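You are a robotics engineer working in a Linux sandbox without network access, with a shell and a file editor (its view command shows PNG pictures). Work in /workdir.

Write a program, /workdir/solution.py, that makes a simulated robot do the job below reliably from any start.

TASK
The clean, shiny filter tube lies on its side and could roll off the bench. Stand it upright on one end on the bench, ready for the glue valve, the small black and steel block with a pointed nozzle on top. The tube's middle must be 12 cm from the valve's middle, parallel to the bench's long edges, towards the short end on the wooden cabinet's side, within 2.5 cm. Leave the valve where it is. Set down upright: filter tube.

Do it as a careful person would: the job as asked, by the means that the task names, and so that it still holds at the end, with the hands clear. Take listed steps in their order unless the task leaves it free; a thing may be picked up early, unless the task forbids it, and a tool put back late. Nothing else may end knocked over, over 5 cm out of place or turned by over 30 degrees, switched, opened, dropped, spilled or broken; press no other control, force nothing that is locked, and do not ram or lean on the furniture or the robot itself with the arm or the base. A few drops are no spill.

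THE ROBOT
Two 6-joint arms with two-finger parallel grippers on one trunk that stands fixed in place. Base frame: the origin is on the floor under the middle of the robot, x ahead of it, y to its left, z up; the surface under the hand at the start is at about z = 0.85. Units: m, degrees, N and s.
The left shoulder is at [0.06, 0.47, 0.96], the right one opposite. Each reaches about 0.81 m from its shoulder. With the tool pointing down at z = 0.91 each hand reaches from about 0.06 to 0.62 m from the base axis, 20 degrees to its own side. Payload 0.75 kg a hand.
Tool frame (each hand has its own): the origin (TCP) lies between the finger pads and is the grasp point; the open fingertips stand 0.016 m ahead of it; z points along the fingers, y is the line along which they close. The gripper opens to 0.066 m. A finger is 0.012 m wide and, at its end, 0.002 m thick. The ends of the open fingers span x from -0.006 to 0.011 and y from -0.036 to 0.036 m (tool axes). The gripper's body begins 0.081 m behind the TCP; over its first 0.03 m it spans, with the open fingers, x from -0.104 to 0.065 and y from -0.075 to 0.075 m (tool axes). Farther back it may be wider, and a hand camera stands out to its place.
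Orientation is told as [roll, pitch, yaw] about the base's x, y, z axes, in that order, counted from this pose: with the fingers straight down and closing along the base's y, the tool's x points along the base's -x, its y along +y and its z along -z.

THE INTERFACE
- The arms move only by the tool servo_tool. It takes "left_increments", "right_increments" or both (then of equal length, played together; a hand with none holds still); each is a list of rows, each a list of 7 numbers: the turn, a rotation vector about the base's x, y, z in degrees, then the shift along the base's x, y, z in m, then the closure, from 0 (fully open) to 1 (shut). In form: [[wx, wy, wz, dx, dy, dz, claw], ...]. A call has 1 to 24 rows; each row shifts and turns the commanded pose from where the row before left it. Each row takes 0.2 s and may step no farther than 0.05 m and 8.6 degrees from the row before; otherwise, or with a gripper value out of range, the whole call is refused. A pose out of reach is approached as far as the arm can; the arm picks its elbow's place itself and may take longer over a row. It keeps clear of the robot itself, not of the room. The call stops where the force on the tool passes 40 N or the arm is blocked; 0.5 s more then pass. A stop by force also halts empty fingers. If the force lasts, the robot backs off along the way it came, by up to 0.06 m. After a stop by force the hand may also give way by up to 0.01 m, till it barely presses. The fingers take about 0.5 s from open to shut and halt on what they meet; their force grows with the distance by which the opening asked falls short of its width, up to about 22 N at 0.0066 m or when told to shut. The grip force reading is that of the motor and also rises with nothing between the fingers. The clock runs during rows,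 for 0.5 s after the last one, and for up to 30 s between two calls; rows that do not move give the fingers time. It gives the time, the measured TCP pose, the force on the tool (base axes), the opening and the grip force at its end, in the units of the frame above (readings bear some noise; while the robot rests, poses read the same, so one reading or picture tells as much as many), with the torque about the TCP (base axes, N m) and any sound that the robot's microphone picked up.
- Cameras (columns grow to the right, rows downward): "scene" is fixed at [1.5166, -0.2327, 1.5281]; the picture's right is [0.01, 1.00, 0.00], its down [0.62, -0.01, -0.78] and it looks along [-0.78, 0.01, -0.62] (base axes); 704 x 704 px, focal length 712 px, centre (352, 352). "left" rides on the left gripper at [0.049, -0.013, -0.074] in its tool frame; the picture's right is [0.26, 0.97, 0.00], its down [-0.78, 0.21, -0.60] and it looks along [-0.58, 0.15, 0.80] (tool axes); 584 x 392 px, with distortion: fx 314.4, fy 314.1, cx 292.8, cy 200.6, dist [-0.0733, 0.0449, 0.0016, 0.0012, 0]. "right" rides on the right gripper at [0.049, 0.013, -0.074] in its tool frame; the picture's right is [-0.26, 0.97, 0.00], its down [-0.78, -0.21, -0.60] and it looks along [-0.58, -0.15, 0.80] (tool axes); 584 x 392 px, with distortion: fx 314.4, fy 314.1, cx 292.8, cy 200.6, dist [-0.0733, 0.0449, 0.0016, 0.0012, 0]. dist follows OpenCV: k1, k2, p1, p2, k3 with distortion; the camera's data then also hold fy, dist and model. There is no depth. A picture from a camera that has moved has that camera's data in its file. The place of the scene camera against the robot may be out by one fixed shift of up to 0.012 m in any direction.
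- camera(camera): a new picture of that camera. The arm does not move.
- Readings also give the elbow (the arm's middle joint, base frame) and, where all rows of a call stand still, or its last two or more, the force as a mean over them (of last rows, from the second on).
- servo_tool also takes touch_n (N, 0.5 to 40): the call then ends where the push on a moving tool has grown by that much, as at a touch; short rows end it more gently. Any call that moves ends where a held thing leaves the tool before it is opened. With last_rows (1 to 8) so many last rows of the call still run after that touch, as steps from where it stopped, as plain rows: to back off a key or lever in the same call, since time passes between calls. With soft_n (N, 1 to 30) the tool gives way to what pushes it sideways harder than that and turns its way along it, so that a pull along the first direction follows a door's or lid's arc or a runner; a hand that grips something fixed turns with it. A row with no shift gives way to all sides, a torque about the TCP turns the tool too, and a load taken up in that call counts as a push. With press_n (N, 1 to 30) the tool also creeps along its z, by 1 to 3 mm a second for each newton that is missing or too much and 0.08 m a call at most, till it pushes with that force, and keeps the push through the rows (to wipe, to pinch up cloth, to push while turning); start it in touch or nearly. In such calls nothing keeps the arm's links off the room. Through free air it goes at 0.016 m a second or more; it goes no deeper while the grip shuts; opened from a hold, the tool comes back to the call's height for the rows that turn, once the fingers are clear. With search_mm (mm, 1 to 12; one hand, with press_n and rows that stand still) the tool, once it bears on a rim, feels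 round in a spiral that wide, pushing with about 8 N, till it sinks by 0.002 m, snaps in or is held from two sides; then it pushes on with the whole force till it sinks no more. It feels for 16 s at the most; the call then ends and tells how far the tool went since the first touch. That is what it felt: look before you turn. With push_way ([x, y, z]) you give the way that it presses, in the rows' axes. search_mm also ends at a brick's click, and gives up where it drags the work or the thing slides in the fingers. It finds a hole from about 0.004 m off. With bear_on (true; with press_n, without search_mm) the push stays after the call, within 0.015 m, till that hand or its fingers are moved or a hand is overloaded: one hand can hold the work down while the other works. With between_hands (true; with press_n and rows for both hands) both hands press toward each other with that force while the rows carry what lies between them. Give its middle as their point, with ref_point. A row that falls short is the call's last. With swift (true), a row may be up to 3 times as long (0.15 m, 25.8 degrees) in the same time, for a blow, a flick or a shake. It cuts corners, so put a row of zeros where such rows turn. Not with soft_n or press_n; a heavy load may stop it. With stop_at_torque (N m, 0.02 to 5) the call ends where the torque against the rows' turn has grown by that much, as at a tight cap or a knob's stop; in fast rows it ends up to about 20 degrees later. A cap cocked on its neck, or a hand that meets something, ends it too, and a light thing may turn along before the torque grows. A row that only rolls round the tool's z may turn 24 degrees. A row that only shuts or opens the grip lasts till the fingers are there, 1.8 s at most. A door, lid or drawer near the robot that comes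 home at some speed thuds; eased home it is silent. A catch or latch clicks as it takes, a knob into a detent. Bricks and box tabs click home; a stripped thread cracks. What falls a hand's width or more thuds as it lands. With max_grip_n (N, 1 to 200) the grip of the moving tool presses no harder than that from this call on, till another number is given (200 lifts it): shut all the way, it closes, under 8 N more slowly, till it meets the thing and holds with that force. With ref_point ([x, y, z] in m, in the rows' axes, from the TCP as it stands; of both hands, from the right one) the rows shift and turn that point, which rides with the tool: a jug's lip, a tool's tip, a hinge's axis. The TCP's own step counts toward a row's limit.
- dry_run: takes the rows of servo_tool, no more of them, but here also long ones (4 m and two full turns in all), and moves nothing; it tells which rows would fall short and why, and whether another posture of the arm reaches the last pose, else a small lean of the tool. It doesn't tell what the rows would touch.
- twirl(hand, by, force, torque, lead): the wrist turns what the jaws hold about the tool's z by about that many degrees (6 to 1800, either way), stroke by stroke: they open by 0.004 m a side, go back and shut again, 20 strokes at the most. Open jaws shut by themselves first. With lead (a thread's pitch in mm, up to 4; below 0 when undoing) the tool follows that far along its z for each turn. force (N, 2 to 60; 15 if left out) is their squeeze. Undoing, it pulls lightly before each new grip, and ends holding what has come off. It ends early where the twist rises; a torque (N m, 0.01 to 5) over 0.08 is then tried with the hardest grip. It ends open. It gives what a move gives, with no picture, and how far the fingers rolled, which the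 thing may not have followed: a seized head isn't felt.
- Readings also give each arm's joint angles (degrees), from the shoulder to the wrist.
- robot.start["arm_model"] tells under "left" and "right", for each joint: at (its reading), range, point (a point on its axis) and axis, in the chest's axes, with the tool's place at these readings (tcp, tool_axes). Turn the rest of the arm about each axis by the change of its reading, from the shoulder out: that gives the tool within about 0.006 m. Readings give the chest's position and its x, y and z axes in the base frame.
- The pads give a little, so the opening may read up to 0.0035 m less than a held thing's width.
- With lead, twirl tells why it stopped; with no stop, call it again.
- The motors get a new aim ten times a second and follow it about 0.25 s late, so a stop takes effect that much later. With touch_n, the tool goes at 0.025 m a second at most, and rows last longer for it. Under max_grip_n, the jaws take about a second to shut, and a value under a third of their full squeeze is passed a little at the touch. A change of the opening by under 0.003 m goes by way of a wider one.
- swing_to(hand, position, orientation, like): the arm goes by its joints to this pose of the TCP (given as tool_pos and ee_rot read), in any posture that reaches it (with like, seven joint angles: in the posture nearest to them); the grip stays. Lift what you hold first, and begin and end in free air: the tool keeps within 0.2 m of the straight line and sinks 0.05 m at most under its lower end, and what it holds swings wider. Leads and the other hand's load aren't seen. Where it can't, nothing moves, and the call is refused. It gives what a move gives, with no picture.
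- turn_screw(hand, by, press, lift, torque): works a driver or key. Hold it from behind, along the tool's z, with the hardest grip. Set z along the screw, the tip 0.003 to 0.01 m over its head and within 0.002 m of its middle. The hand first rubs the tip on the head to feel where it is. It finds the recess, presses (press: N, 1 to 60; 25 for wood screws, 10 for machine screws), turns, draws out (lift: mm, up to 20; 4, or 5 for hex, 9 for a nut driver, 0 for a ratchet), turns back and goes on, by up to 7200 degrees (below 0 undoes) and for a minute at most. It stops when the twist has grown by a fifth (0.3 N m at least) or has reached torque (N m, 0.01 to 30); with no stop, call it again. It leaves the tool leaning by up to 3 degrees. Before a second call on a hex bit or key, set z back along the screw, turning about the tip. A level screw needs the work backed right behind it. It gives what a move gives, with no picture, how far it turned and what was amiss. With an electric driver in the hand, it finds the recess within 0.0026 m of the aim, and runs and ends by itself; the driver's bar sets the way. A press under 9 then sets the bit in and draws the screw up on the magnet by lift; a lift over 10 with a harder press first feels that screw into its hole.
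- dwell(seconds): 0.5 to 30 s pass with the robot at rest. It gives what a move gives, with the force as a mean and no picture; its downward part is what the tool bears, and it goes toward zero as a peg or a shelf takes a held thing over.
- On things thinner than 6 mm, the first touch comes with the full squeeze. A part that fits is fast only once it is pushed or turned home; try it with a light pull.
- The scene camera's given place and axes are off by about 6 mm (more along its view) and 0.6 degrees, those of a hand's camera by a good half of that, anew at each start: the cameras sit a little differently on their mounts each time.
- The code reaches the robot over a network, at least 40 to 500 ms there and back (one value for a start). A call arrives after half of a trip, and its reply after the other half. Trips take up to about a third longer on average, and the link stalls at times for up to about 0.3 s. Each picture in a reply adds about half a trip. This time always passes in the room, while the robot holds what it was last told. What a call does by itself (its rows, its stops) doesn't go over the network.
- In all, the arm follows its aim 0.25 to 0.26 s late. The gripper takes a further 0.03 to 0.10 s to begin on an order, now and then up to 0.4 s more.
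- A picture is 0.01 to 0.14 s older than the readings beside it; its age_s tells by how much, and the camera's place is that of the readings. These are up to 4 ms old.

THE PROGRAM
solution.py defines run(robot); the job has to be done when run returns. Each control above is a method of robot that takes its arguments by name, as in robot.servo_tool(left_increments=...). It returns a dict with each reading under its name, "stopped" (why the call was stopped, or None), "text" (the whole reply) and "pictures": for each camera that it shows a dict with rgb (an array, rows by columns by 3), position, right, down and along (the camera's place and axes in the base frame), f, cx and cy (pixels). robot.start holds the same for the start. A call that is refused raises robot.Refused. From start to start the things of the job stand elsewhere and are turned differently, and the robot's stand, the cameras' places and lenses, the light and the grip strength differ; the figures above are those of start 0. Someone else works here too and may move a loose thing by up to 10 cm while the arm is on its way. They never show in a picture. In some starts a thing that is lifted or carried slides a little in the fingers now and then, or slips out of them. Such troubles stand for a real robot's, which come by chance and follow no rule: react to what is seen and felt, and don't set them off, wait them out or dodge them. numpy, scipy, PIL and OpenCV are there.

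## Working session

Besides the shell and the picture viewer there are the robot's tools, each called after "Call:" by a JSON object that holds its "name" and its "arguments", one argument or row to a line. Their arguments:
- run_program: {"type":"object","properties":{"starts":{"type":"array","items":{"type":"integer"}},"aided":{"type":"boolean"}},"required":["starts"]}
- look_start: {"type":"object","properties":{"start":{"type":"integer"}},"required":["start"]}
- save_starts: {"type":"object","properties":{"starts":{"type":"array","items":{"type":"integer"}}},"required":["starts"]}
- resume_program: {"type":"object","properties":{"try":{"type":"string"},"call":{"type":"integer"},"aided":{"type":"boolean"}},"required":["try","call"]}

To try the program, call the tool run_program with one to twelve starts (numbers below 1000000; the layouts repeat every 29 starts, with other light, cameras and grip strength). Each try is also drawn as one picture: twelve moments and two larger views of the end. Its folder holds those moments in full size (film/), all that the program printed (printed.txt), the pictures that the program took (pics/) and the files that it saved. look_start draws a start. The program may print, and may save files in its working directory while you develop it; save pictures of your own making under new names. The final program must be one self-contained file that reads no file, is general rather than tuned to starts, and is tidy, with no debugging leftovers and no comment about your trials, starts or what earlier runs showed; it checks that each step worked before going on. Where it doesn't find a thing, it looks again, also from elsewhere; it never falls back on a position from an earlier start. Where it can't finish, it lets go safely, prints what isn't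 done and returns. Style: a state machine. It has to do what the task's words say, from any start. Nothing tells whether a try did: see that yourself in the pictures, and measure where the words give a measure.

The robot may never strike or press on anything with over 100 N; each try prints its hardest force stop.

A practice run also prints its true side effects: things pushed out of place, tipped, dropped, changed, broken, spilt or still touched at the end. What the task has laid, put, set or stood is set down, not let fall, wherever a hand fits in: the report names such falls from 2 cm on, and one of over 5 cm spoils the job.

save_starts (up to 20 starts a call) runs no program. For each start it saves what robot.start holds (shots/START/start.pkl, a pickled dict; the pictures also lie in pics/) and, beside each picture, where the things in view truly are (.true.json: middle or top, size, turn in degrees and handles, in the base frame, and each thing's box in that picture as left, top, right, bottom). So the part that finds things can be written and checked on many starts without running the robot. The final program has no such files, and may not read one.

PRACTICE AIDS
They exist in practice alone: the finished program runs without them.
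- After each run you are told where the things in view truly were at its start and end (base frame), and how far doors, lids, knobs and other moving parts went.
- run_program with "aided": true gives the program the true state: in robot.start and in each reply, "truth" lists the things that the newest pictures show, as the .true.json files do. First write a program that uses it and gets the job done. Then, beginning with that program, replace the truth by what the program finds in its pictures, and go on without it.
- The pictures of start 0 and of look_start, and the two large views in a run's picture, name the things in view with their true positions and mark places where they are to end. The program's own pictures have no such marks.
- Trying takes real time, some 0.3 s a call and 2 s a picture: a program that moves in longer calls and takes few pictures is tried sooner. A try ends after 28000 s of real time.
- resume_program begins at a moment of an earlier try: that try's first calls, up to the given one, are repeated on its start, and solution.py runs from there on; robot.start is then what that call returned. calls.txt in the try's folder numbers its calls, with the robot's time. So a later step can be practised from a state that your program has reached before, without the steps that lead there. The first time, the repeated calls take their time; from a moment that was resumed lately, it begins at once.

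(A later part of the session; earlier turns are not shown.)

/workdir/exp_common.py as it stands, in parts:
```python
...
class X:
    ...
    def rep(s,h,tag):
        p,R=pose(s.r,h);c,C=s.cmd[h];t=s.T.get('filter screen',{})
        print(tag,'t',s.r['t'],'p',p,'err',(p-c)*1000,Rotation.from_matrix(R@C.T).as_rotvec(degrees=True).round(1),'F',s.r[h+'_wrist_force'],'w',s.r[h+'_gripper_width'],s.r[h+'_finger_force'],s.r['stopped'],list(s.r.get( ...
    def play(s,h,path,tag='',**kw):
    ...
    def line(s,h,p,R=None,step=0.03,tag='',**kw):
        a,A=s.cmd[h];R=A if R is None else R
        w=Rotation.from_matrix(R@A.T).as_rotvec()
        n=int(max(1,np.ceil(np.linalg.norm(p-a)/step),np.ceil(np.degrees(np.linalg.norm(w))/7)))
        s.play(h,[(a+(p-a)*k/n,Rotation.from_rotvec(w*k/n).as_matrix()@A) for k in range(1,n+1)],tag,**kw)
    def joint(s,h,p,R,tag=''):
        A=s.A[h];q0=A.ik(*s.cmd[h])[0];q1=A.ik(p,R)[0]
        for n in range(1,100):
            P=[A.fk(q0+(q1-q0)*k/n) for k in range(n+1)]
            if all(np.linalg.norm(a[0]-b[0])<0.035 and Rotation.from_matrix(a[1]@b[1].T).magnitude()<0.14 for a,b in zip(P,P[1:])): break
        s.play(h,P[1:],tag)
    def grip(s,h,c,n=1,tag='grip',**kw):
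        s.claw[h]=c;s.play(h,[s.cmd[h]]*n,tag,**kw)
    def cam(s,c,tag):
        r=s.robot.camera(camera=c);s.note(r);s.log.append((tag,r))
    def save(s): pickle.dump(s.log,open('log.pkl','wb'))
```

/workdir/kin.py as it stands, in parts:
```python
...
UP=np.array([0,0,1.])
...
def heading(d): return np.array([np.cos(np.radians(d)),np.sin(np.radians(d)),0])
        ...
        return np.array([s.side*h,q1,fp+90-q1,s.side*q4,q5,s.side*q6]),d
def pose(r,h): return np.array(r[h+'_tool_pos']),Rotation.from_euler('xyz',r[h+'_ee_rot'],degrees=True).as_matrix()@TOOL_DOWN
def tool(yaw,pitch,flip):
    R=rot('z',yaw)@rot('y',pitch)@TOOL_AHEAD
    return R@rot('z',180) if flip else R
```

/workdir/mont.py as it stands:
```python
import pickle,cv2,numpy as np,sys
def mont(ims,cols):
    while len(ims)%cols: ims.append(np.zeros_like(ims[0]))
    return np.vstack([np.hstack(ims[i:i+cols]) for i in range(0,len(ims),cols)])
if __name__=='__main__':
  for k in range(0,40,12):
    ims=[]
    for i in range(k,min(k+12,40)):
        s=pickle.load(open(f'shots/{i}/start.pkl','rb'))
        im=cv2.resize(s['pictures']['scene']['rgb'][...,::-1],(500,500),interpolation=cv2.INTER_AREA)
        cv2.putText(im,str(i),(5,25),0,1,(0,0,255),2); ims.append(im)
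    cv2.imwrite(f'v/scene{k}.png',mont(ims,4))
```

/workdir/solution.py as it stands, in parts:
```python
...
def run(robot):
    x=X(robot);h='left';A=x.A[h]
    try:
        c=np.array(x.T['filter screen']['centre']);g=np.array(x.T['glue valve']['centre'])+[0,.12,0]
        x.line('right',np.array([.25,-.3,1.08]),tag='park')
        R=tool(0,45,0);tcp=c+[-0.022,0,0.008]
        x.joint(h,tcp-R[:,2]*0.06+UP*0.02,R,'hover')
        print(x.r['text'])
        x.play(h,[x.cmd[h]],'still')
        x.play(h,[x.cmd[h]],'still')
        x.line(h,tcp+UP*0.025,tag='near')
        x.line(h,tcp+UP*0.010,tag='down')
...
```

View /workdir/runs/003_start1/film.png

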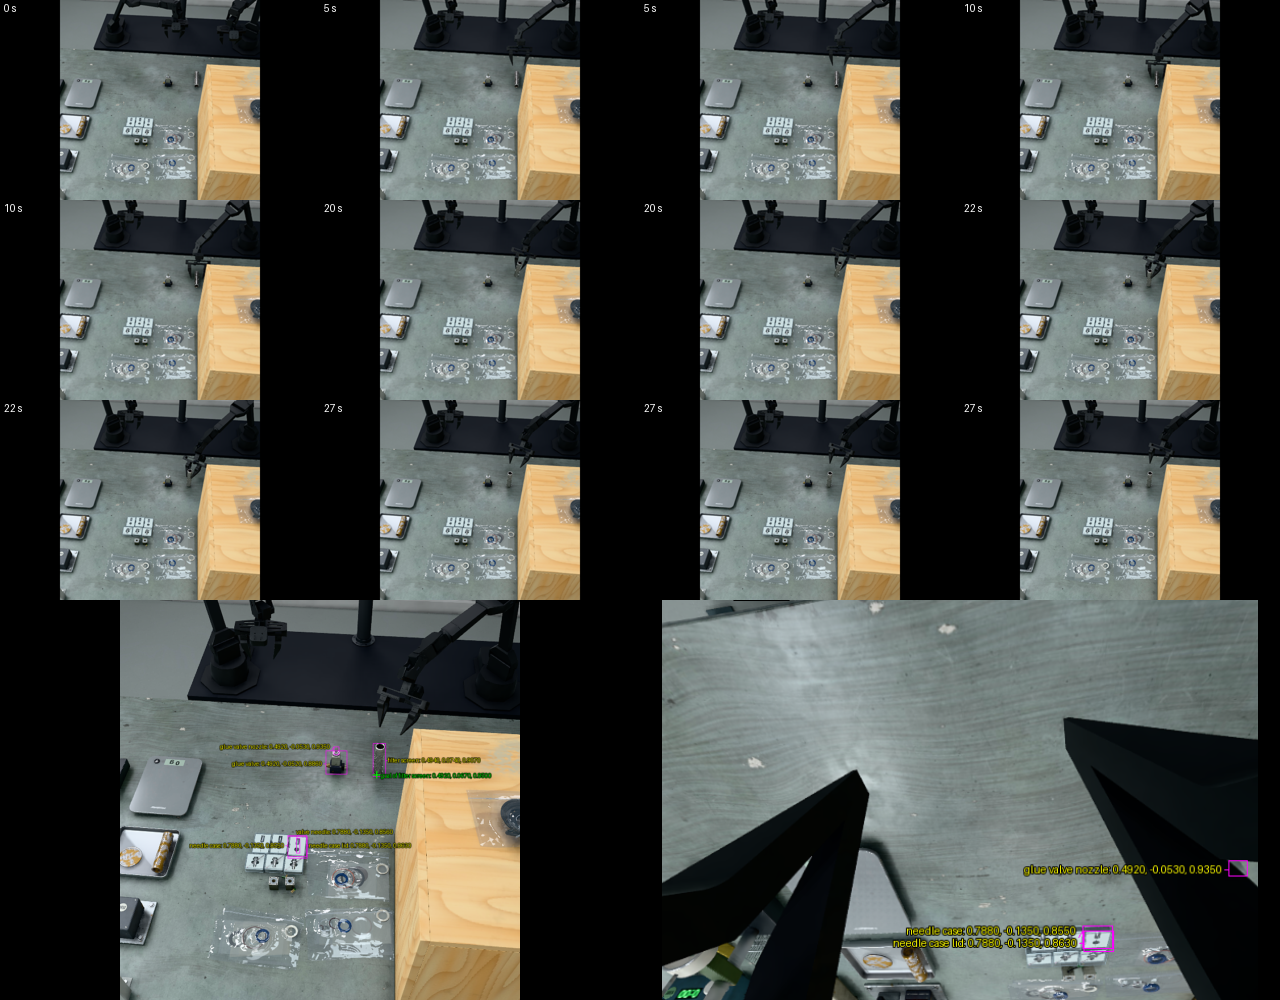

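```bash
cd /workdir; python3 -c "
import cv2,numpy as np
d='runs/003_start1/pics/'
a=cv2.imread(d+'019_left.png');b=cv2.imread(d+'017_scene.png')[130:326,330:526];c=cv2.imread(d+'024_scene.png')[130:326,330:526]
cv2.imwrite('v/a.png',np.hstack([a,cv2.resize(b,None,fx=2,fy=2),cv2.resize(c,None,fx=2,fy=2)]))"
```

```text
(no output)
```

View /workdir/v/a.png

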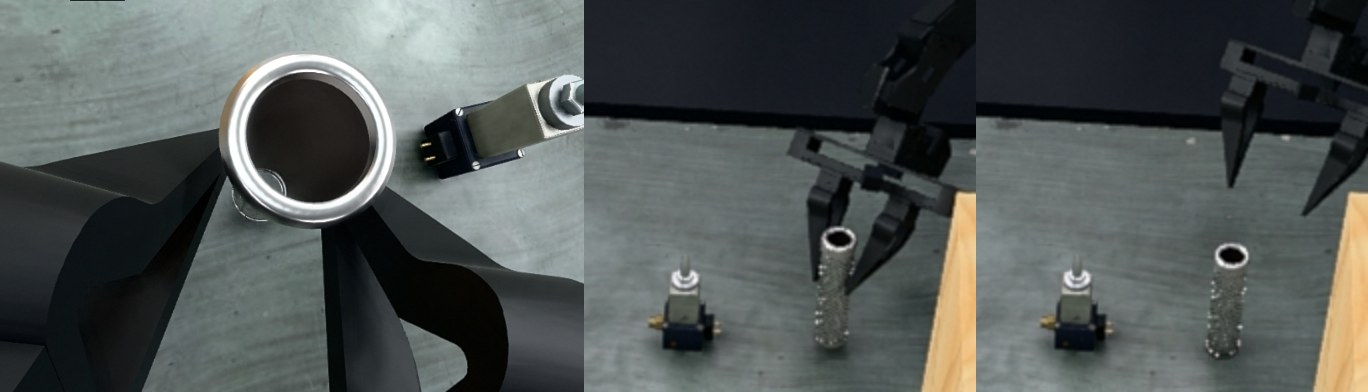

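```bash
cd /workdir; cat > e2.py <<'E'
def run(robot):
    x=X(robot);h='left';A=x.A[h]
    T=lambda n:np.array(x.T[n]['centre'])
    def steps(n,tag):
        out=[]
        import io,contextlib
        for i in range(n):
            with contextlib.redirect_stdout(io.StringIO()): x.line(h,x.cmd[h][0]-UP*0.004,tag=tag)
            t=x.T['filter screen']
            out.append('%.1f/%.1f/%.0f/%.0f/%d'%(x.r[h+'_tool_pos'][2]*1000-850,(x.r[h+'_tool_pos'][2]-x.cmd[h][0][2])*1000,x.r[h+'_wrist_force'][2],t['centre'][2]*1000-850,t['tilt']))
            if x.r[h+'_wrist_force'][2]>16: break
        print(tag,' '.join(out))
    try:
        c=T('filter screen')
        x.line('right',np.array([.25,-.3,1.08]),tag='park')
        R=tool(0,45,0);tcp=c+[-0.022,0,0.008]
        x.joint(h,tcp-R[:,2]*0.07+UP*0.02,R,'hover')
        x.cam('left','hover');x.cam('scene','hover')
        c=T('filter screen');a=x.T['filter screen']['yaw']+90;a=(a+90)%180-90
        R=tool(a,45,0);tcp=c-heading(a)*0.022+UP*0.008
        x.line(h,tcp+UP*0.035-heading(a)*0.02,R,tag='near');x.cam('left','near')
        x.line(h,tcp+UP*0.010,tag='down')
        steps(10,'TOUCH')
        x.line(h,x.cmd[h][0]+UP*0.015,tag='back')
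        x.grip(h,1);x.cam('left','grip')
        x.line(h,tcp+UP*0.11,tag='lift')
        g=T('glue valve')+[0,.12,0]
        if np.linalg.norm((g-A.shoulder)[:2])>0.71: g=np.array([0.47,0,0.85])
        hd=np.degrees(np.arctan2(*(g-A.shoulder)[1::-1]))
        R=tool(hd+15,45,1)
        x.joint(h,tcp+UP*0.11,R,'turn')
        t=np.array([g[0],g[1],0.85+0.057+0.014])-heading(hd+15)*0.008
        x.line(h,t+UP*0.05,tag='over')
        x.cam('scene','over');x.cam('left','over')
        x.line(h,t+UP*0.02,tag='low')
        steps(14,'SET')
        x.cam('scene','set')
        x.grip(h,0.5,tag='loosen')
        x.grip(h,0,tag='open');x.cam('left','open')
        x.line(h,x.cmd[h][0]-R[:,2]*0.09+UP*0.02,tag='away')
        x.cam('scene','end');x.cam('left','end');x.rep(h,'end');print('goal',g)
    finally: x.save()
E
cat kin.py exp_common.py e2.py > solution.py
```

```text
(no output)
```

Call:
{"name": "run_program", "arguments": {
  "starts": [0,3,4,8,15,27],
  "aided": true
}}

```text
start 0: the program ran to its end; ended at 40 s after 43 calls; force stops 0; side effects: none; picture: runs/004_start0/film.png
truly, at the start (base frame, m): filter screen middle [0.443, 0.07, 0.864], turned -90.0 degrees; bench middle top [0.8, -0.18, 0.85], turned -90.0 degrees; glue valve nozzle middle [0.552, -0.132, 0.935], turned -90.0 degrees; glue valve middle [0.552, -0.131, 0.886], turned -90.0 degrees
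truly, at the end (base frame, m): filter screen middle [0.54, -0.025, 0.907], turned 66.0 degrees; bench middle top [0.8, -0.18, 0.85], turned -90.0 degrees; glue valve nozzle middle [0.552, -0.132, 0.935], turned -90.0 degrees; glue valve middle [0.552, -0.131, 0.886], turned -90.0 degrees; valve needle middle [0.788, -0.185, 0.856], turned -89.0 degrees; needle case lid middle [0.788, -0.185, 0.863], turned to -0.0 degrees (shut 0.0, open 170.0); needle case middle [0.788, -0.185, 0.855], turned -89.0 degrees; valve needle middle [0.785, -0.233, 0.856], turned -89.0 degrees; orange-ring seal kit middle [0.856, -0.044, 0.858], turned -90.0 degrees; needle case lid middle [0.785, -0.234, 0.863], turned to -0.0 degrees (shut 0.0, open 170.0); needle case middle [0.785, -0.233, 0.855], turned -89.0 degrees; nozzle case lid middle [0.846, -0.186, 0.869], turned to -0.0 degrees (shut 0.0, open 170.0); valve needle middle [0.788, -0.282, 0.856], turned -89.0 degrees; glue nozzle middle [0.848, -0.186, 0.857], turned -88.0 degrees; cleaning wire tube middle [0.847, -0.186, 0.865], turned -134.0 degrees; nozzle case middle [0.847, -0.186, 0.856], turned -88.0 degrees
truly, parts that move: discs drawer slides from 0 (shut) to 190 (open) mm: 0 at the start, 0 to 0 on the way, 0 at the end; seals drawer slides from 0 (shut) to 190 (open) mm: 0 at the start, 0 to 0 on the way, 0 at the end; needle case lid turns from 0 (shut) to 170 (open) degrees: -0 at the start, -0 to -0 on the way, -0 at the end; needles drawer slides from 0 (shut) to 190 (open) mm: 0 at the start, 0 to 0 on the way, 0 at the end; needle case lid turns from 0 (shut) to 170 (open) degrees: -0 at the start, -0 to -0 on the way, -0 at the end; needle case lid turns from 0 (shut) to 170 (open) degrees: -0 at the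 start, -0 to -0 on the way, -0 at the end; nozzle case lid turns from 0 (shut) to 170 (open) degrees: -0 at the start, -0 to -0 on the way, -0 at the end
park t 2.2 p [ 0.2516 -0.2938  1.0854] err [1.6 6.2 5.4] [ 0.3 -0.2 -0. ] F [9.4, 10.2, 6.1] w 0.0661 0.1 None [] | [0.443, 0.07, 0.864] -90.0 90
hover t 4.4 p [0.3725 0.0736 0.9482] err [0.9975 3.6    6.7025] [-0.4 -0.3 -0.2] F [0.8, -1.3, 6.4] w 0.0662 0.0 None [] | [0.443, 0.07, 0.864] -90.0 90
near t 5.7 p [0.3972 0.0745 0.9105] err [-3.8  4.5  3.5] [ 0.2 -0.2 -0.6] F [-7.1, 11.6, 1.9] w 0.0662 0.1 None [] | [0.443, 0.07, 0.864] -90.0 90
down t 6.9 p [0.4169 0.0738 0.8847] err [-4.1  3.8  2.7] [ 0.3 -0.2 -0.6] F [-7.8, 12.0, 2.9] w 0.0662 0.1 None [] | [0.443, 0.07, 0.864] -90.0 90
TOUCH 31.5/3.5/5/14/90 30.1/6.1/4/14/90 27.5/7.5/6/14/90 22.0/6.0/6/14/90 18.5/6.5/5/14/90 14.2/6.2/5/14/90 13.3/9.3/9/14/90 13.2/13.2/15/14/90 13.2/17.2/16/14/90
back t 15.0 p [0.4201 0.0692 0.8631] err [-0.9 -0.8  2.1] [-0.5 -0.9 -0.5] F [2.3, 2.0, 1.5] w 0.0659 0.1 None [] | [0.444, 0.067, 0.864] -88.0 90
grip t 16.2 p [0.4175 0.0673 0.8632] err [-3.5 -2.7  2.2] [-0.3 -0.6 -1.1] F [1.8, -7.8, 4.2] w 0.0277 22.2 None [] | [0.443, 0.043, 0.865] -94.0 90
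lift t 18.0 p [0.4198 0.0693 0.959 ] err [ -1.2  -0.7 -23. ] [ 1.9  1.1 -0.7] F [1.1, -1.5, -9.1] w 0.0277 22.0 None [] | [0.45, 0.049, 0.964] -93.0 90
turn t 24.4 p [0.42   0.0698 0.9672] err [ -1.   -0.2 -14.8] [3.  2.2 1.3] F [9.2, -15.8, -2.1] w 0.0277 22.1 None [] | [0.411, 0.053, 0.934] 63.0 2
over t 26.0 p [ 0.5432 -0.0054  0.972 ] err [-1.827   1.6786  1.    ] [1.7 1.2 0.8] F [-16.1, 17.6, -3.4] w 0.0277 22.1 None [] | [0.537, -0.021, 0.94] 64.0 4
low t 27.4 p [ 0.5452 -0.0068  0.9451] err [0.173  0.2786 4.1   ] [1.4 1.  0.9] F [1.9, -1.6, 5.7] w 0.0277 22.1 None [] | [0.538, -0.023, 0.913] 64.0 4
SET 89.8/2.8/5/58/4 89.7/6.7/7/58/3 89.3/10.3/9/58/2 89.0/14.0/10/57/2 88.6/17.6/13/57/2 88.5/21.5/14/57/2 87.7/24.7/15/57/2 86.4/27.4/15/57/2 84.6/29.6/15/57/2 81.9/30.9/17/57/2
loosen t 37.0 p [ 0.5453 -0.0062  0.9027] err [0.273  0.8786 1.7   ] [1.2 0.9 1. ] F [1.5, -1.7, 3.3] w 0.0327 0.0 None [] | [0.54, -0.025, 0.907] 66.0 0
open t 38.0 p [ 0.5449 -0.006   0.9016] err [-0.127   1.0786  0.6   ] [1.5 1.  0.9] F [-1.7, 4.1, 3.3] w 0.0657 0.0 None [] | [0.54, -0.025, 0.907] 66.0 0
away t 39.5 p [0.4927 0.0244 0.9631] err [  3.1426   0.2837 -21.5396] [3.  2.1 0.8] F [13.8, -15.7, -2.3] w 0.0657 0.1 None [] | [0.54, -0.025, 0.907] 66.0 0
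end t 39.5 p [0.4927 0.0244 0.9631] err [  3.1426   0.2837 -21.5396] [3.  2.1 0.8] F [13.8, -15.7, -2.3] w 0.0657 0.1 None [] | [0.54, -0.025, 0.907] 66.0 0
goal [ 0.552 -0.011  0.886]

start 3: the program ran to its end; ended at 40 s after 42 calls; force stops 0; side effects: none; picture: runs/004_start3/film.png
truly, at the start (base frame, m): filter screen middle [0.493, 0.12, 0.864], turned -90.0 degrees; bench middle top [0.85, -0.13, 0.85], turned -90.0 degrees; glue valve nozzle middle [0.598, -0.086, 0.935], turned -90.0 degrees; glue valve middle [0.598, -0.085, 0.886], turned -90.0 degrees
truly, at the end (base frame, m): filter screen middle [0.592, 0.03, 0.907], turned 84.0 degrees; bench middle top [0.85, -0.13, 0.85], turned -90.0 degrees; glue valve nozzle middle [0.598, -0.086, 0.935], turned -90.0 degrees; glue valve middle [0.598, -0.085, 0.886], turned -90.0 degrees; valve needle middle [0.838, -0.135, 0.856], turned -89.0 degrees; needle case lid middle [0.838, -0.135, 0.863], turned to -0.0 degrees (shut 0.0, open 170.0); needle case middle [0.838, -0.135, 0.855], turned -89.0 degrees; valve needle middle [0.835, -0.183, 0.856], turned -89.0 degrees; orange-ring seal kit middle [0.906, 0.006, 0.858], turned -90.0 degrees; needle case lid middle [0.835, -0.184, 0.863], turned to -0.0 degrees (shut 0.0, open 170.0); needle case middle [0.835, -0.183, 0.855], turned -89.0 degrees; nozzle case lid middle [0.896, -0.136, 0.869], turned to -0.0 degrees (shut 0.0, open 170.0); glue nozzle middle [0.898, -0.136, 0.857], turned -88.0 degrees; valve needle middle [0.838, -0.231, 0.856], turned -89.0 degrees; cleaning wire tube middle [0.897, -0.136, 0.865], turned -134.0 degrees; nozzle case middle [0.897, -0.136, 0.856], turned -88.0 degrees
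truly, parts that move: discs drawer slides from 0 (shut) to 190 (open) mm: 0 at the start, 0 to 0 on the way, 0 at the end; seals drawer slides from 0 (shut) to 190 (open) mm: 0 at the start, 0 to 0 on the way, 0 at the end; needle case lid turns from 0 (shut) to 170 (open) degrees: -0 at the start, -0 to -0 on the way, -0 at the end; needles drawer slides from 0 (shut) to 190 (open) mm: 0 at the start, 0 to 0 on the way, 0 at the end; needle case lid turns from 0 (shut) to 170 (open) degrees: -0 at the start, -0 to -0 on the way, -0 at the end; needle case lid turns from 0 (shut) to 170 (open) degrees: -0 at the start, -0 to -0 on the way, -0 at the end; nozzle case lid turns from 0 (shut) to 170 (open) degrees: -0 at the start, -0 to -0 on the way, -0 at the end
park t 2.2 p [ 0.253  -0.2971  1.0839] err [3.  2.9 3.9] [ 0.4 -0.1 -0. ] F [8.0, 8.4, 4.0] w 0.0662 0.1 None [] | [0.493, 0.12, 0.864] -90.0 90
hover t 4.8 p [0.4207 0.1224 0.9473] err [-0.8025  2.4     5.8025] [-0.2  0.1 -0. ] F [3.0, -2.8, 5.6] w 0.0662 0.1 None [] | [0.493, 0.12, 0.864] -90.0 90
near t 6.2 p [0.446  0.1255 0.906 ] err [-5.   5.5 -1. ] [ 0.4  0.3 -0.3] F [-8.1, 10.6, 1.4] w 0.0662 0.1 None [] | [0.493, 0.12, 0.864] -90.0 90
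down t 7.4 p [0.4655 0.1241 0.881 ] err [-5.5  4.1 -1. ] [ 0.4  0.3 -0.3] F [-8.8, 9.2, 2.9] w 0.0662 0.0 None [] | [0.493, 0.12, 0.864] -90.0 90
TOUCH 27.9/-0.1/5/14/90 25.6/1.6/5/14/90 22.5/2.5/5/14/90 19.6/3.6/5/14/90 15.6/3.6/4/14/90 12.1/4.1/8/14/90 12.0/8.0/10/14/90 11.8/11.8/15/14/90 11.6/15.6/20/14/90
back t 15.4 p [0.4692 0.1211 0.8619] err [-1.8  1.1  0.9] [-0.  -0.6 -0.7] F [-2.6, 1.8, 4.0] w 0.0662 0.0 None [] | [0.493, 0.12, 0.864] -90.0 90
grip t 16.6 p [0.4696 0.1218 0.862 ] err [-1.4  1.8  1. ] [-0.  -0.5 -0.6] F [0.5, -4.2, 5.4] w 0.0278 33.3 None [] | [0.494, 0.115, 0.865] -86.0 90
lift t 18.3 p [0.4675 0.1211 0.9595] err [ -3.5   1.1 -22.5] [ 1.5  1.3 -0.8] F [-0.2, -0.7, -8.3] w 0.0276 33.1 None [] | [0.492, 0.118, 0.961] -85.0 89
turn t 24.6 p [0.4686 0.1206 0.9645] err [ -2.4   0.6 -17.5] [2.5 2.4 0.8] F [11.9, -14.0, -2.4] w 0.0276 32.8 None [] | [0.473, 0.115, 0.944] 84.0 2
over t 26.1 p [0.5854 0.04   0.9653] err [-5.2889  1.7522 -5.7   ] [1.5 1.4 0.4] F [-17.1, 16.5, -3.9] w 0.0276 33.0 None [] | [0.588, 0.035, 0.944] 85.0 2
low t 27.4 p [0.587  0.0386 0.941 ] err [-3.6889  0.3522 -0.    ] [1.2 1.2 0.5] F [1.3, -2.2, 5.8] w 0.0276 32.5 None [] | [0.589, 0.033, 0.919] 84.0 2
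SET 86.7/-0.3/5/65/2 81.2/-1.8/5/60/2 78.9/-0.1/7/57/2 78.8/3.8/10/57/2 78.5/7.5/11/57/2 78.5/11.5/14/57/2 78.4/15.4/14/57/2 78.3/19.3/16/57/2 78.2/23.2/17/57/2
loosen t 37.1 p [0.5923 0.0357 0.9286] err [ 1.6111 -2.5478 23.6   ] [-0.1 -1.7  0.2] F [6.5, -7.6, 2.0] w 0.0333 0.1 None [] | [0.592, 0.03, 0.907] 84.0 0
open t 38.1 p [0.5913 0.0354 0.9281] err [ 0.6111 -2.8478 23.1   ] [-0.3 -1.3  0.3] F [-8.4, 8.2, -2.9] w 0.0659 0.0 None [] | [0.592, 0.03, 0.907] 84.0 0
away t 39.6 p [0.5342 0.0658 0.9663] err [  1.6704   1.7163 -22.3396] [ 0.4 -0.9  0.3] F [13.2, -13.4, -2.6] w 0.0659 0.1 None [] | [0.592, 0.03, 0.907] 84.0 0
end t 39.6 p [0.5342 0.0658 0.9663] err [  1.6704   1.7163 -22.3396] [ 0.4 -0.9  0.3] F [13.2, -13.4, -2.6] w 0.0659 0.1 None [] | [0.592, 0.03, 0.907] 84.0 0
goal [0.598 0.035 0.886]

start 4: the program ran to its end; ended at 50 s after 40 calls; force stops 0; side effects: none; picture: runs/004_start4/film.png
truly, at the start (base frame, m): filter screen middle [0.493, 0.07, 0.864], turned -90.0 degrees; bench middle top [0.85, -0.18, 0.85], turned -90.0 degrees; glue valve nozzle middle [0.603, -0.212, 0.935], turned -90.0 degrees; glue valve middle [0.603, -0.211, 0.886], turned -90.0 degrees
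truly, at the end (base frame, m): filter screen middle [0.465, 0.007, 0.907], turned 63.0 degrees; bench middle top [0.85, -0.18, 0.85], turned -90.0 degrees; glue valve nozzle middle [0.603, -0.212, 0.935], turned -90.0 degrees; glue valve middle [0.603, -0.211, 0.886], turned -90.0 degrees
truly, parts that move: discs drawer slides from 0 (shut) to 190 (open) mm: 0 at the start, 0 to 0 on the way, 0 at the end; seals drawer slides from 0 (shut) to 190 (open) mm: 0 at the start, 0 to 0 on the way, 0 at the end; needle case lid turns from 0 (shut) to 170 (open) degrees: -0 at the start, -0 to -0 on the way, -0 at the end; needles drawer slides from 0 (shut) to 190 (open) mm: 0 at the start, 0 to 0 on the way, 0 at the end; needle case lid turns from 0 (shut) to 170 (open) degrees: -0 at the start, -0 to -0 on the way, -0 at the end; needle case lid turns from 0 (shut) to 170 (open) degrees: -0 at the start, -0 to -0 on the way, -0 at the end
park t 2.1 p [ 0.2509 -0.2979  1.0834] err [0.9 2.1 3.4] [ 0.1  0.1 -0. ] F [9.8, 8.1, 6.5] w 0.0663 0.1 None [] | [0.493, 0.07, 0.864] -90.0 90
hover t 4.6 p [0.4218 0.0708 0.9433] err [0.2975 0.8    1.8025] [-0.4 -0.1 -0.1] F [0.6, -1.5, 5.3] w 0.0657 0.1 None [] | [0.493, 0.07, 0.864] -90.0 90
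near t 6.8 p [0.4481 0.0737 0.9055] err [-2.9  3.7 -1.5] [ 0.3  0.1 -0.6] F [-7.8, 12.4, 1.9] w 0.0657 0.0 None [] | [0.493, 0.07, 0.864] -90.0 90
down t 8.7 p [0.467  0.0745 0.8813] err [-4.   4.5 -0.7] [ 0.3  0.1 -0.6] F [-9.2, 11.3, 3.2] w 0.0657 0.1 None [] | [0.493, 0.07, 0.864] -90.0 90
TOUCH 27.6/-0.4/3/14/90 24.2/0.2/4/14/90 20.4/0.4/5/14/90 20.6/4.6/9/14/90 20.3/8.3/10/14/90 20.2/12.2/14/14/90 20.1/16.1/16/14/90 20.0/20.0/18/14/90
back t 18.3 p [0.4715 0.0704 0.8698] err [0.5 0.4 4.8] [ 0.7 -1.3 -1.9] F [1.6, -2.0, 3.2] w 0.0657 0.1 None [] | [0.493, 0.07, 0.864] -90.0 90
grip t 20.0 p [0.4727 0.0755 0.8695] err [1.7 5.5 4.5] [ 0.4 -0.9 -0.4] F [2.3, -1.4, 4.9] w 0.0278 28.7 None [] | [0.495, 0.076, 0.865] -92.0 90
lift t 22.2 p [0.4716 0.0703 0.9599] err [  0.6   0.3 -22.1] [ 1.8  1.1 -0.3] F [0.0, 0.3, -8.6] w 0.0278 29.1 None [] | [0.495, 0.071, 0.955] -92.0 89
turn t 29.5 p [0.4693 0.07   0.9628] err [ -1.7  -0.  -19.2] [2.7 2.4 1. ] F [11.1, -15.8, -1.8] w 0.0278 29.1 None [] | [0.47, 0.071, 0.94] 64.0 5
over t 30.9 p [0.4607 0.0067 0.9688] err [-2.6594  2.2388 -2.2   ] [1.5 1.3 0.8] F [-9.5, 14.5, -1.9] w 0.0278 29.1 None [] | [0.462, 0.007, 0.946] 64.0 3
low t 33.5 p [0.462  0.0059 0.9437] err [-1.3594  1.4388  2.7   ] [1.5 0.8 0.9] F [1.4, -2.0, 6.1] w 0.0278 28.7 None [] | [0.464, 0.007, 0.921] 64.0 3
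SET 89.6/2.6/5/66/3 84.5/1.5/5/61/3 81.6/2.6/6/58/3 80.6/5.6/7/58/3 80.8/9.8/10/58/3 80.7/13.7/11/58/3 80.7/17.7/14/58/3 80.7/21.7/16/58/4
loosen t 45.1 p [0.4661 0.0034 0.9308] err [ 2.7406 -1.0612 21.8   ] [ 0.1 -1.1  0.5] F [1.2, -3.1, 1.2] w 0.0329 0.0 None [] | [0.465, 0.007, 0.907] 63.0 0
open t 46.3 p [0.4665 0.0037 0.931 ] err [ 3.1406 -0.7612 22.    ] [ 0.1 -1.3  0.6] F [3.0, -3.5, 0.7] w 0.0656 0.0 None [] | [0.465, 0.007, 0.907] 63.0 0
away t 48.5 p [0.4117 0.038  0.9751] err [  1.1662  -1.95   -17.5396] [ 0.7 -1.   0.7] F [9.6, -12.8, -1.8] w 0.0656 0.1 None [] | [0.465, 0.007, 0.907] 63.0 0
end t 48.5 p [0.4117 0.038  0.9751] err [  1.1662  -1.95   -17.5396] [ 0.7 -1.   0.7] F [9.6, -12.8, -1.8] w 0.0656 0.1 None [] | [0.465, 0.007, 0.907] 63.0 0
goal [0.47 0.   0.85]

start 8: the program ran to its end; ended at 37 s after 40 calls; force stops 0; side effects: none; picture: runs/004_start8/film.png
truly, at the start (base frame, m): filter screen middle [0.443, 0.17, 0.864], turned -90.0 degrees; bench middle top [0.8, -0.08, 0.85], turned -90.0 degrees; glue valve nozzle middle [0.483, -0.022, 0.935], turned -90.0 degrees; glue valve middle [0.483, -0.021, 0.886], turned -90.0 degrees; seals drawer middle [0.815, 0.289, 0.987], slid to 0.0 (shut 0.0, open 0.19)
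truly, at the end (base frame, m): filter screen middle [0.495, 0.041, 0.864], turned -53.0 degrees; bench middle top [0.8, -0.08, 0.85], turned -90.0 degrees; glue valve nozzle middle [0.483, -0.022, 0.935], turned -90.0 degrees; glue valve middle [0.483, -0.021, 0.886], turned -90.0 degrees; parts scale tare button middle [0.524, -0.55, 0.869], slid to -0.0 (shut 0.0, open 0.002)
truly, parts that move: seals drawer slides from 0 (shut) to 190 (open) mm: 0 at the start, 0 to 0 on the way, 0 at the end; parts scale tare button slides from 0 (shut) to 2 (open) mm: -0 at the start, -0 to -0 on the way, -0 at the end; discs drawer slides from 0 (shut) to 190 (open) mm: 0 at the start, 0 to 0 on the way, 0 at the end; needles drawer slides from 0 (shut) to 190 (open) mm: 0 at the start, 0 to 0 on the way, 0 at the end; needle case lid turns from 0 (shut) to 170 (open) degrees: -0 at the start, -0 to -0 on the way, -0 at the end; needle case lid turns from 0 (shut) to 170 (open) degrees: -0 at the start, -0 to -0 on the way, -0 at the end; needle case lid turns from 0 (shut) to 170 (open) degrees: -0 at the start, -0 to -0 on the way, -0 at the end; nozzle case lid turns from 0 (shut) to 170 (open) degrees: -0 at the start, -0 to -0 on the way, -0 at the end
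663 0.0 None [] | [0.443, 0.17, 0.864] -90.0 90
hover t 5.0 p [0.3718 0.1716 0.9475] err [0.2975 1.6    6.0025] [-0.2 -0.5  0.4] F [0.8, -1.7, 5.9] w 0.066 0.0 None [] | [0.457, 0.151, 0.865] 63.0 90
near t 7.1 p [0.4215 0.169  0.9236] err [-35.138   1.266  15.6  ] [-0.  -0.  21.6] F [-10.5, 7.8, 0.6] w 0.066 0.0 None [] | [0.478, 0.131, 0.865] -151.0 90
down t 8.4 p [0.4315 0.1548 0.8966] err [-34.8342   4.5584  13.6   ] [ 0.1  0.8 22.2] F [-8.1, 8.7, 4.2] w 0.066 0.1 None [] | [0.478, 0.131, 0.864] -151.0 90
TOUCH 45.6/16.6/6/14/90 40.3/15.3/6/14/90 38.0/17.0/5/14/90 35.7/18.7/5/14/90 31.7/18.7/4/14/90 31.0/22.0/4/14/90 27.5/22.5/5/14/90 24.3/23.3/6/14/90 23.6/26.6/8/14/90 22.4/29.4/14/14/90
back t 18.3 p [0.4356 0.155  0.8706] err [-30.7342   4.7584  12.6   ] [ 0.1 -0.2 21.5] F [1.4, -0.6, -2.0] w 0.066 0.1 None [] | [0.477, 0.13, 0.864] -150.0 90
grip t 19.8 p [0.4335 0.1541 0.8702] err [-32.8342   3.8584  12.2   ] [-0.1  0.9 21.9] F [4.2, -2.5, -0.6] w 0.0273 27.7 None [] | [0.482, 0.13, 0.865] -129.0 89
lift t 21.6 p [0.4352 0.1515 0.9808] err [-31.1342   1.2584  -2.2   ] [ 1.3  1.7 21.8] F [0.2, -0.1, -9.0] w 0.0273 27.7 None [] | [0.485, 0.133, 0.974] -131.0 88
turn t 26.2 p [0.4335 0.1548 0.9917] err [-32.8342   4.5584   8.7   ] [-18.5  11.5   1. ] F [-7.5, 4.4, -4.1] w 0.0273 27.4 None [] | [0.427, 0.14, 0.945] -14.0 27
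over t 27.1 p [0.4414 0.108  0.9858] err [-34.4248   5.462   14.8   ] [-18.   11.5   0.9] F [-9.9, 9.7, -0.8] w 0.0273 27.9 None [] | [0.435, 0.095, 0.938] -14.0 26
low t 28.3 p [0.4452 0.1046 0.9618] err [-30.6248   2.062   20.8   ] [-18.5  10.9   0.6] F [2.5, -1.4, 6.9] w 0.0273 27.6 None [] | [0.44, 0.091, 0.914] -14.0 26
SET 106.4/19.4/6/58/26 105.6/22.6/8/57/26 105.3/26.3/9/57/26 104.8/29.8/11/57/27 104.4/33.4/12/57/27 103.9/36.9/15/57/28 102.9/39.9/16/57/29
loosen t 34.7 p [0.4448 0.1046 0.9343] err [-31.0248   2.062   21.3   ] [-19.   10.4   0.7] F [0.0, 2.2, 3.8] w 0.0325 0.0 None [] | [0.488, 0.05, 0.866] 133.0 89
open t 35.6 p [0.4449 0.1052 0.9337] err [-30.9248   2.662   20.7   ] [-18.8  10.5   0.8] F [-0.2, 3.0, 2.6] w 0.0652 0.1 None [] | [0.495, 0.041, 0.864] -53.0 90
away t 37.1 p [0.3931 0.1324 1.0027] err [-25.6468   1.7177   6.0604] [-17.8  11.5   1.2] F [11.5, -9.4, -2.2] w 0.0652 0.0 None [] | [0.495, 0.041, 0.864] -53.0 90
end t 37.1 p [0.3931 0.1324 1.0027] err [-25.6468   1.7177   6.0604] [-17.8  11.5   1.2] F [11.5, -9.4, -2.2] w 0.0652 0.0 None [] | [0.495, 0.041, 0.864] -53.0 90
goal [0.483 0.099 0.886]

start 15: the program ran to its end; ended at 55 s after 47 calls; force stops 0; side effects: none; picture: runs/004_start15/film.png
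truly, at the start (base frame, m): filter screen middle [0.443, 0.12, 0.864], turned -90.0 degrees; bench middle top [0.8, -0.13, 0.85], turned -90.0 degrees; glue valve nozzle middle [0.545, -0.258, 0.935], turned -90.0 degrees; rubber stamp middle [0.52, 0.78, 0.889], turned -85.0 degrees; glue valve middle [0.545, -0.257, 0.886], turned -90.0 degrees; ink pad middle [0.6, 0.645, 0.858], turned -90.0 degrees; stock card middle [0.61, 0.775, 0.85], its own corners [[0.57, 0.837, 0.85], [0.574, 0.71, 0.85], [0.65, 0.713, 0.85], [0.646, 0.84, 0.85]], 100% lying open; stock card middle [0.71, 0.775, 0.85], its own corners [[0.675, 0.84, 0.85], [0.669, 0.714, 0.85], [0.745, 0.71, 0.85], [0.751, 0.836, 0.85]], 100% lying open
truly, at the end (base frame, m): filter screen middle [0.516, 0.128, 0.865], turned -90.0 degrees; bench middle top [0.8, -0.13, 0.85], turned -90.0 degrees; glue valve nozzle middle [0.545, -0.258, 0.935], turned -90.0 degrees; glue valve middle [0.545, -0.257, 0.886], turned -90.0 degrees; needle case lid middle [0.788, -0.135, 0.863], turned to -0.0 degrees (shut 0.0, open 170.0); needle case middle [0.788, -0.135, 0.855], turned -89.0 degrees; needle case lid middle [0.785, -0.184, 0.863], turned to -0.0 degrees (shut 0.0, open 170.0); needle case middle [0.785, -0.183, 0.855], turned -89.0 degrees
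truly, parts that move: seals drawer slides from 0 (shut) to 190 (open) mm: 0 at the start, 0 to 0 on the way, 0 at the end; discs drawer slides from 0 (shut) to 190 (open) mm: 0 at the start, 0 to 0 on the way, 0 at the end; needles drawer slides from 0 (shut) to 190 (open) mm: 0 at the start, 0 to 0 on the way, 0 at the end; needle case lid turns from 0 (shut) to 170 (open) degrees: -0 at the start, -0 to -0 on the way, -0 at the end; needle case lid turns from 0 (shut) to 170 (open) degrees: -0 at the start, -0 to -0 on the way, -0 at the end; needle case lid turns from 0 (shut) to 170 (open) degrees: -0 at the start, -0 to -0 on the way, -0 at the end; needle case lid turns from 0 (shut) to 170 (open) degrees: -0 at the start, -0 to -0 on the way, -0 at the end; nozzle case lid turns from 0 (shut) to 170 (open) degrees: -0 at the start, -0 to -0 on the way, -0 at the end
 0.1  0.1 -0. ] F [7.9, 8.8, 5.4] w 0.0659 0.0 None [] | [0.443, 0.12, 0.864] -90.0 90
hover t 9.1 p [0.3719 0.1186 0.9483] err [ 0.3975 -1.4     6.8025] [ 1.  -0.4  1.1] F [-1.1, 0.4, 4.7] w 0.0659 0.0 None [] | [0.443, 0.12, 0.864] -90.0 90
near t 11.0 p [0.3967 0.1198 0.91  ] err [-4.3 -0.2  3. ] [ 1.2 -0.4  0.7] F [-4.7, 6.3, 3.1] w 0.0659 0.0 None [] | [0.496, 0.124, 0.865] -90.0 90
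down t 12.6 p [0.4149 0.1226 0.8809] err [-6.1  2.6 -1.1] [ 1.3 -0.3  0.6] F [-7.5, 9.1, 3.8] w 0.0659 0.0 None [] | [0.516, 0.128, 0.865] -90.0 90
TOUCH 27.0/-1.0/4/15/90 24.9/0.9/5/15/90 22.2/2.2/5/15/90 18.2/2.2/5/15/90 17.0/5.0/7/15/90 16.6/8.6/9/15/90 16.5/12.5/12/15/90 16.2/16.2/17/15/90
back t 21.3 p [0.4209 0.1182 0.8665] err [-0.1 -1.8  1.5] [ 0.4 -1.1  0.8] F [-1.8, 2.8, 2.4] w 0.0661 0.0 None [] | [0.516, 0.128, 0.865] -90.0 90
grip t 22.5 p [0.4195 0.1165 0.8665] err [-1.5 -3.5  1.5] [ 0.8 -0.7 -0. ] F [1.1, -7.5, 3.7] w 0.0004 22.6 None [] | [0.516, 0.128, 0.865] -90.0 90
lift t 24.4 p [0.4189 0.1223 0.9639] err [ -2.1   2.3 -18.1] [2.7 0.7 0.5] F [1.6, -0.3, -7.8] w 0.0004 22.8 None [] | [0.516, 0.128, 0.865] -90.0 90
turn t 31.4 p [0.4197 0.1191 0.9686] err [ -1.3  -0.9 -13.4] [ 1.7  2.7 -0.2] F [9.6, -13.0, -2.1] w 0.0004 23.5 None [] | [0.516, 0.128, 0.865] -90.0 90
over t 33.2 p [0.4611 0.0095 0.9666] err [-2.2584  5.0403 -4.4   ] [ 0.8  1.7 -0.2] F [-9.6, 14.0, -1.9] w 0.0004 23.2 None [] | [0.516, 0.128, 0.865] -90.0 90
low t 35.1 p [0.4632 0.0059 0.9437] err [-0.1584  1.4403  2.7   ] [0.4 1.6 0. ] F [2.8, -2.2, 6.3] w 0.0004 23.2 None [] | [0.516, 0.128, 0.865] -90.0 90
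SET 88.9/1.9/7/15/90 86.2/3.2/7/15/90 81.6/2.6/6/15/90 77.2/2.2/6/15/90 72.9/1.9/7/15/90 68.4/1.4/7/15/90 64.2/1.2/5/15/90 60.3/1.3/5/15/90 56.5/1.5/7/15/90 53.1/2.1/6/15/90 48.7/1.7/7/15/90 45.3/2.3/5/15/90 41.9/2.9/6/15/90 37.5/2.5/5/15/90
loosen t 50.7 p [0.462  0.0065 0.8866] err [-1.3584  2.0403  1.6   ] [0.6 1.7 0.1] F [-6.7, 10.4, -1.0] w 0.0331 0.0 None [] | [0.516, 0.128, 0.865] -90.0 90
open t 52.2 p [0.4624 0.0061 0.8871] err [-0.9584  1.6403  2.1   ] [0.4 1.7 0.1] F [3.3, -3.6, 1.7] w 0.0662 0.1 None [] | [0.516, 0.128, 0.865] -90.0 90
away t 54.2 p [0.4114 0.0372 0.9517] err [  0.8753  -2.7365 -16.9396] [ 1.9  2.  -0.2] F [8.6, -12.6, -3.8] w 0.0662 0.1 None [] | [0.516, 0.128, 0.865] -90.0 90
end t 54.2 p [0.4114 0.0372 0.9517] err [  0.8753  -2.7365 -16.9396] [ 1.9  2.  -0.2] F [8.6, -12.6, -3.8] w 0.0662 0.1 None [] | [0.516, 0.128, 0.865] -90.0 90
goal [0.47 0.   0.85]

start 27: the program ran to its end; ended at 59 s after 47 calls; force stops 0; side effects: none; picture: runs/004_start27/film.png
truly, at the start (base frame, m): filter screen middle [0.493, 0.07, 0.864], turned -90.0 degrees; bench middle top [0.85, -0.18, 0.85], turned -90.0 degrees; glue valve nozzle middle [0.523, -0.201, 0.935], turned -90.0 degrees; glue valve middle [0.523, -0.2, 0.886], turned -90.0 degrees
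truly, at the end (base frame, m): filter screen middle [0.557, 0.056, 0.865], turned 73.0 degrees; bench middle top [0.85, -0.18, 0.85], turned -90.0 degrees; glue valve nozzle middle [0.523, -0.201, 0.935], turned -90.0 degrees; glue valve middle [0.523, -0.2, 0.886], turned -90.0 degrees
truly, parts that move: discs drawer slides from 0 (shut) to 190 (open) mm: 0 at the start, 0 to 0 on the way, 0 at the end; seals drawer slides from 0 (shut) to 190 (open) mm: 0 at the start, 0 to 0 on the way, 0 at the end; needle case lid turns from 0 (shut) to 170 (open) degrees: -0 at the start, -0 to -0 on the way, -0 at the end; needles drawer slides from 0 (shut) to 190 (open) mm: 0 at the start, 0 to 0 on the way, 0 at the end; needle case lid turns from 0 (shut) to 170 (open) degrees: -0 at the start, -0 to -0 on the way, -0 at the end; needle case lid turns from 0 (shut) to 170 (open) degrees: -0 at the start, -0 to -0 on the way, -0 at the end
4] err [3.3 3.2 0.4] [ 0.1  0.2 -0. ] F [8.8, 9.1, 3.9] w 0.066 0.0 None [] | [0.493, 0.07, 0.864] -90.0 90
hover t 4.6 p [0.4204 0.0736 0.9475] err [-1.1025  3.6     6.0025] [-0.4 -0.1 -0.1] F [0.5, -1.4, 5.9] w 0.0659 0.0 None [] | [0.493, 0.07, 0.864] -90.0 90
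near t 7.2 p [0.4461 0.0738 0.9083] err [-4.9  3.8  1.3] [ 0.4  0.1 -0.5] F [-8.8, 11.3, 2.9] w 0.0659 0.1 None [] | [0.542, 0.055, 0.865] 74.0 90
down t 9.1 p [0.4677 0.0733 0.8832] err [-3.3  3.3  1.2] [ 0.4  0.2 -0.5] F [-8.9, 12.3, 3.4] w 0.0659 0.1 None [] | [0.557, 0.056, 0.865] 73.0 90
TOUCH 31.2/3.2/4/15/90 27.9/3.9/5/15/90 24.9/4.9/5/15/90 21.3/5.3/6/15/90 18.1/6.1/6/15/90 17.8/9.8/10/15/90 17.9/13.9/12/15/90 17.5/17.5/16/15/90 17.2/21.2/20/15/90
back t 20.3 p [0.4703 0.0702 0.8676] err [-0.7  0.2  6.6] [-0.9 -1.  -0.3] F [-3.6, 6.3, 6.8] w 0.0656 0.1 None [] | [0.557, 0.056, 0.865] 73.0 90
grip t 21.9 p [0.4663 0.0653 0.8672] err [-4.7 -4.7  6.2] [-1.1 -0.5 -1.3] F [0.4, -4.3, 4.8] w 0.0 18.9 None [] | [0.557, 0.056, 0.865] 73.0 90
lift t 24.4 p [0.4668 0.0723 0.9574] err [ -4.2   2.3 -24.6] [ 2.   1.3 -0.9] F [0.6, -1.8, -8.3] w 0.0 18.6 None [] | [0.557, 0.056, 0.865] 73.0 90
turn t 31.6 p [0.4693 0.0703 0.9636] err [ -1.7   0.3 -18.4] [3.  2.3 1.3] F [12.4, -14.6, -1.0] w 0.0 18.3 None [] | [0.557, 0.056, 0.865] 73.0 90
over t 33.2 p [0.4615 0.0091 0.9701] err [-1.8599  4.638  -0.9   ] [1.7 0.7 0.8] F [-9.9, 15.9, -1.7] w 0.0 17.6 None [] | [0.557, 0.056, 0.865] 73.0 90
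low t 35.7 p [0.4626 0.0071 0.9455] err [-0.7599  2.638   4.5   ] [1.4 0.5 1. ] F [0.8, -1.9, 6.0] w 0.0 18.3 None [] | [0.557, 0.056, 0.865] 73.0 90
SET 91.3/4.3/7/15/90 87.0/4.0/6/15/90 82.3/3.3/6/15/90 78.6/3.6/5/15/90 75.6/4.6/6/15/90 71.5/4.5/6/15/90 66.4/3.4/6/15/90 62.9/3.9/7/15/90 58.7/3.7/6/15/90 54.8/3.8/6/15/90 50.3/3.3/5/15/90 48.3/5.3/5/15/90 42.5/3.5/5/15/90 39.5/4.5/6/15/90
loosen t 53.4 p [0.4614 0.0062 0.8877] err [-1.9599  1.738   2.7   ] [1.5 0.6 0.6] F [-3.8, 7.9, 3.3] w 0.0331 0.0 None [] | [0.557, 0.056, 0.865] 73.0 90
open t 54.7 p [0.4614 0.0064 0.8873] err [-1.9599  1.938   2.3   ] [1.6 0.5 0.6] F [-5.6, 7.4, 2.5] w 0.066 0.1 None [] | [0.557, 0.056, 0.865] 73.0 90
away t 57.1 p [0.4115 0.0407 0.952 ] err [  0.9614   0.7428 -16.6396] [2.7 1.4 0.9] F [9.3, -13.5, -2.9] w 0.066 0.0 None [] | [0.557, 0.056, 0.865] 73.0 90
end t 57.1 p [0.4115 0.0407 0.952 ] err [  0.9614   0.7428 -16.6396] [2.7 1.4 0.9] F [9.3, -13.5, -2.9] w 0.066 0.0 None [] | [0.557, 0.056, 0.865] 73.0 90
goal [0.47 0.   0.85]
```

```bash
cd /workdir; cat > logs.py <<'E'
import pickle,glob
def load(d):
    return pickle.load(open(glob.glob(f'runs/{d}/log.pkl')[0],'rb'))
def things(r):
    t=r.get('truth',[])
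    if isinstance(t,dict): t=t['things']
    return {k['name']:k for k in t}
E
python3 - <<'E'
from logs import *
import cv2,numpy as np
from mont import mont
for tag,r in load('004_start8'):
    if tag=='near' and not r.get('pictures'): print(r['text'][-420:],r['stopped'],r['left_joint angles'],list(r))
ims=[]
for d in('004_start0','004_start3','004_start8'):
    for tag,r in load(d):
        if 'left' in r.get('pictures',{}) and tag in('hover','near','over','end'):
            im=cv2.resize(r['pictures']['left']['rgb'][...,::-1],(438,294));cv2.putText(im,d[4:]+tag,(5,20),0,.7,(0,0,255),2);ims.append(im)
cv2.imwrite('v/a.png',mont(ims,4))
E
```

```text
rot: [-0.3, 0.6, 0.1]
right_wrist_force: [6.9, 7.3, 1.9]
right_wrist_torque: [0.26, -0.19, -0.03]
right_gripper_width: 0.0663
right_finger_force: 0.0
right_joint angles: [42.3, -19.2, 0.0, 104.3, 0.2, 95.5, 42.2]
right_elbow: [0.0287, -0.501, 1.2655]
left joints allow a turn about the tool's z of: [180.0, -180.0]
chest position: [-0.0002, 0.0001, 0.9601]
chest axes: [[1.0, 0.0, 0.0], [0.0, 1.0, 0.0], [0.0, 0.0, 1.0]] None [40.0, 6.7, 0.0, 121.6, -3.2, 6.7, 3.5] ['stopped', 'text', 't', 'left_tool_pos', 'left_ee_rot', 'left_wrist_force', 'left_wrist_torque', 'left_gripper_width', 'left_finger_force', 'left_joint angles', 'left_elbow', 'left hand out of reach, approached as far as the arm can', 'right_tool_pos', 'right_ee_rot', 'right_wrist_force', 'right_wrist_torque', 'right_gripper_width', 'right_finger_force', 'right_joint angles', 'right_elbow', "left joints allow a turn about the tool's z of", 'chest position', 'chest axes', 'truth', 'pictures']
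```

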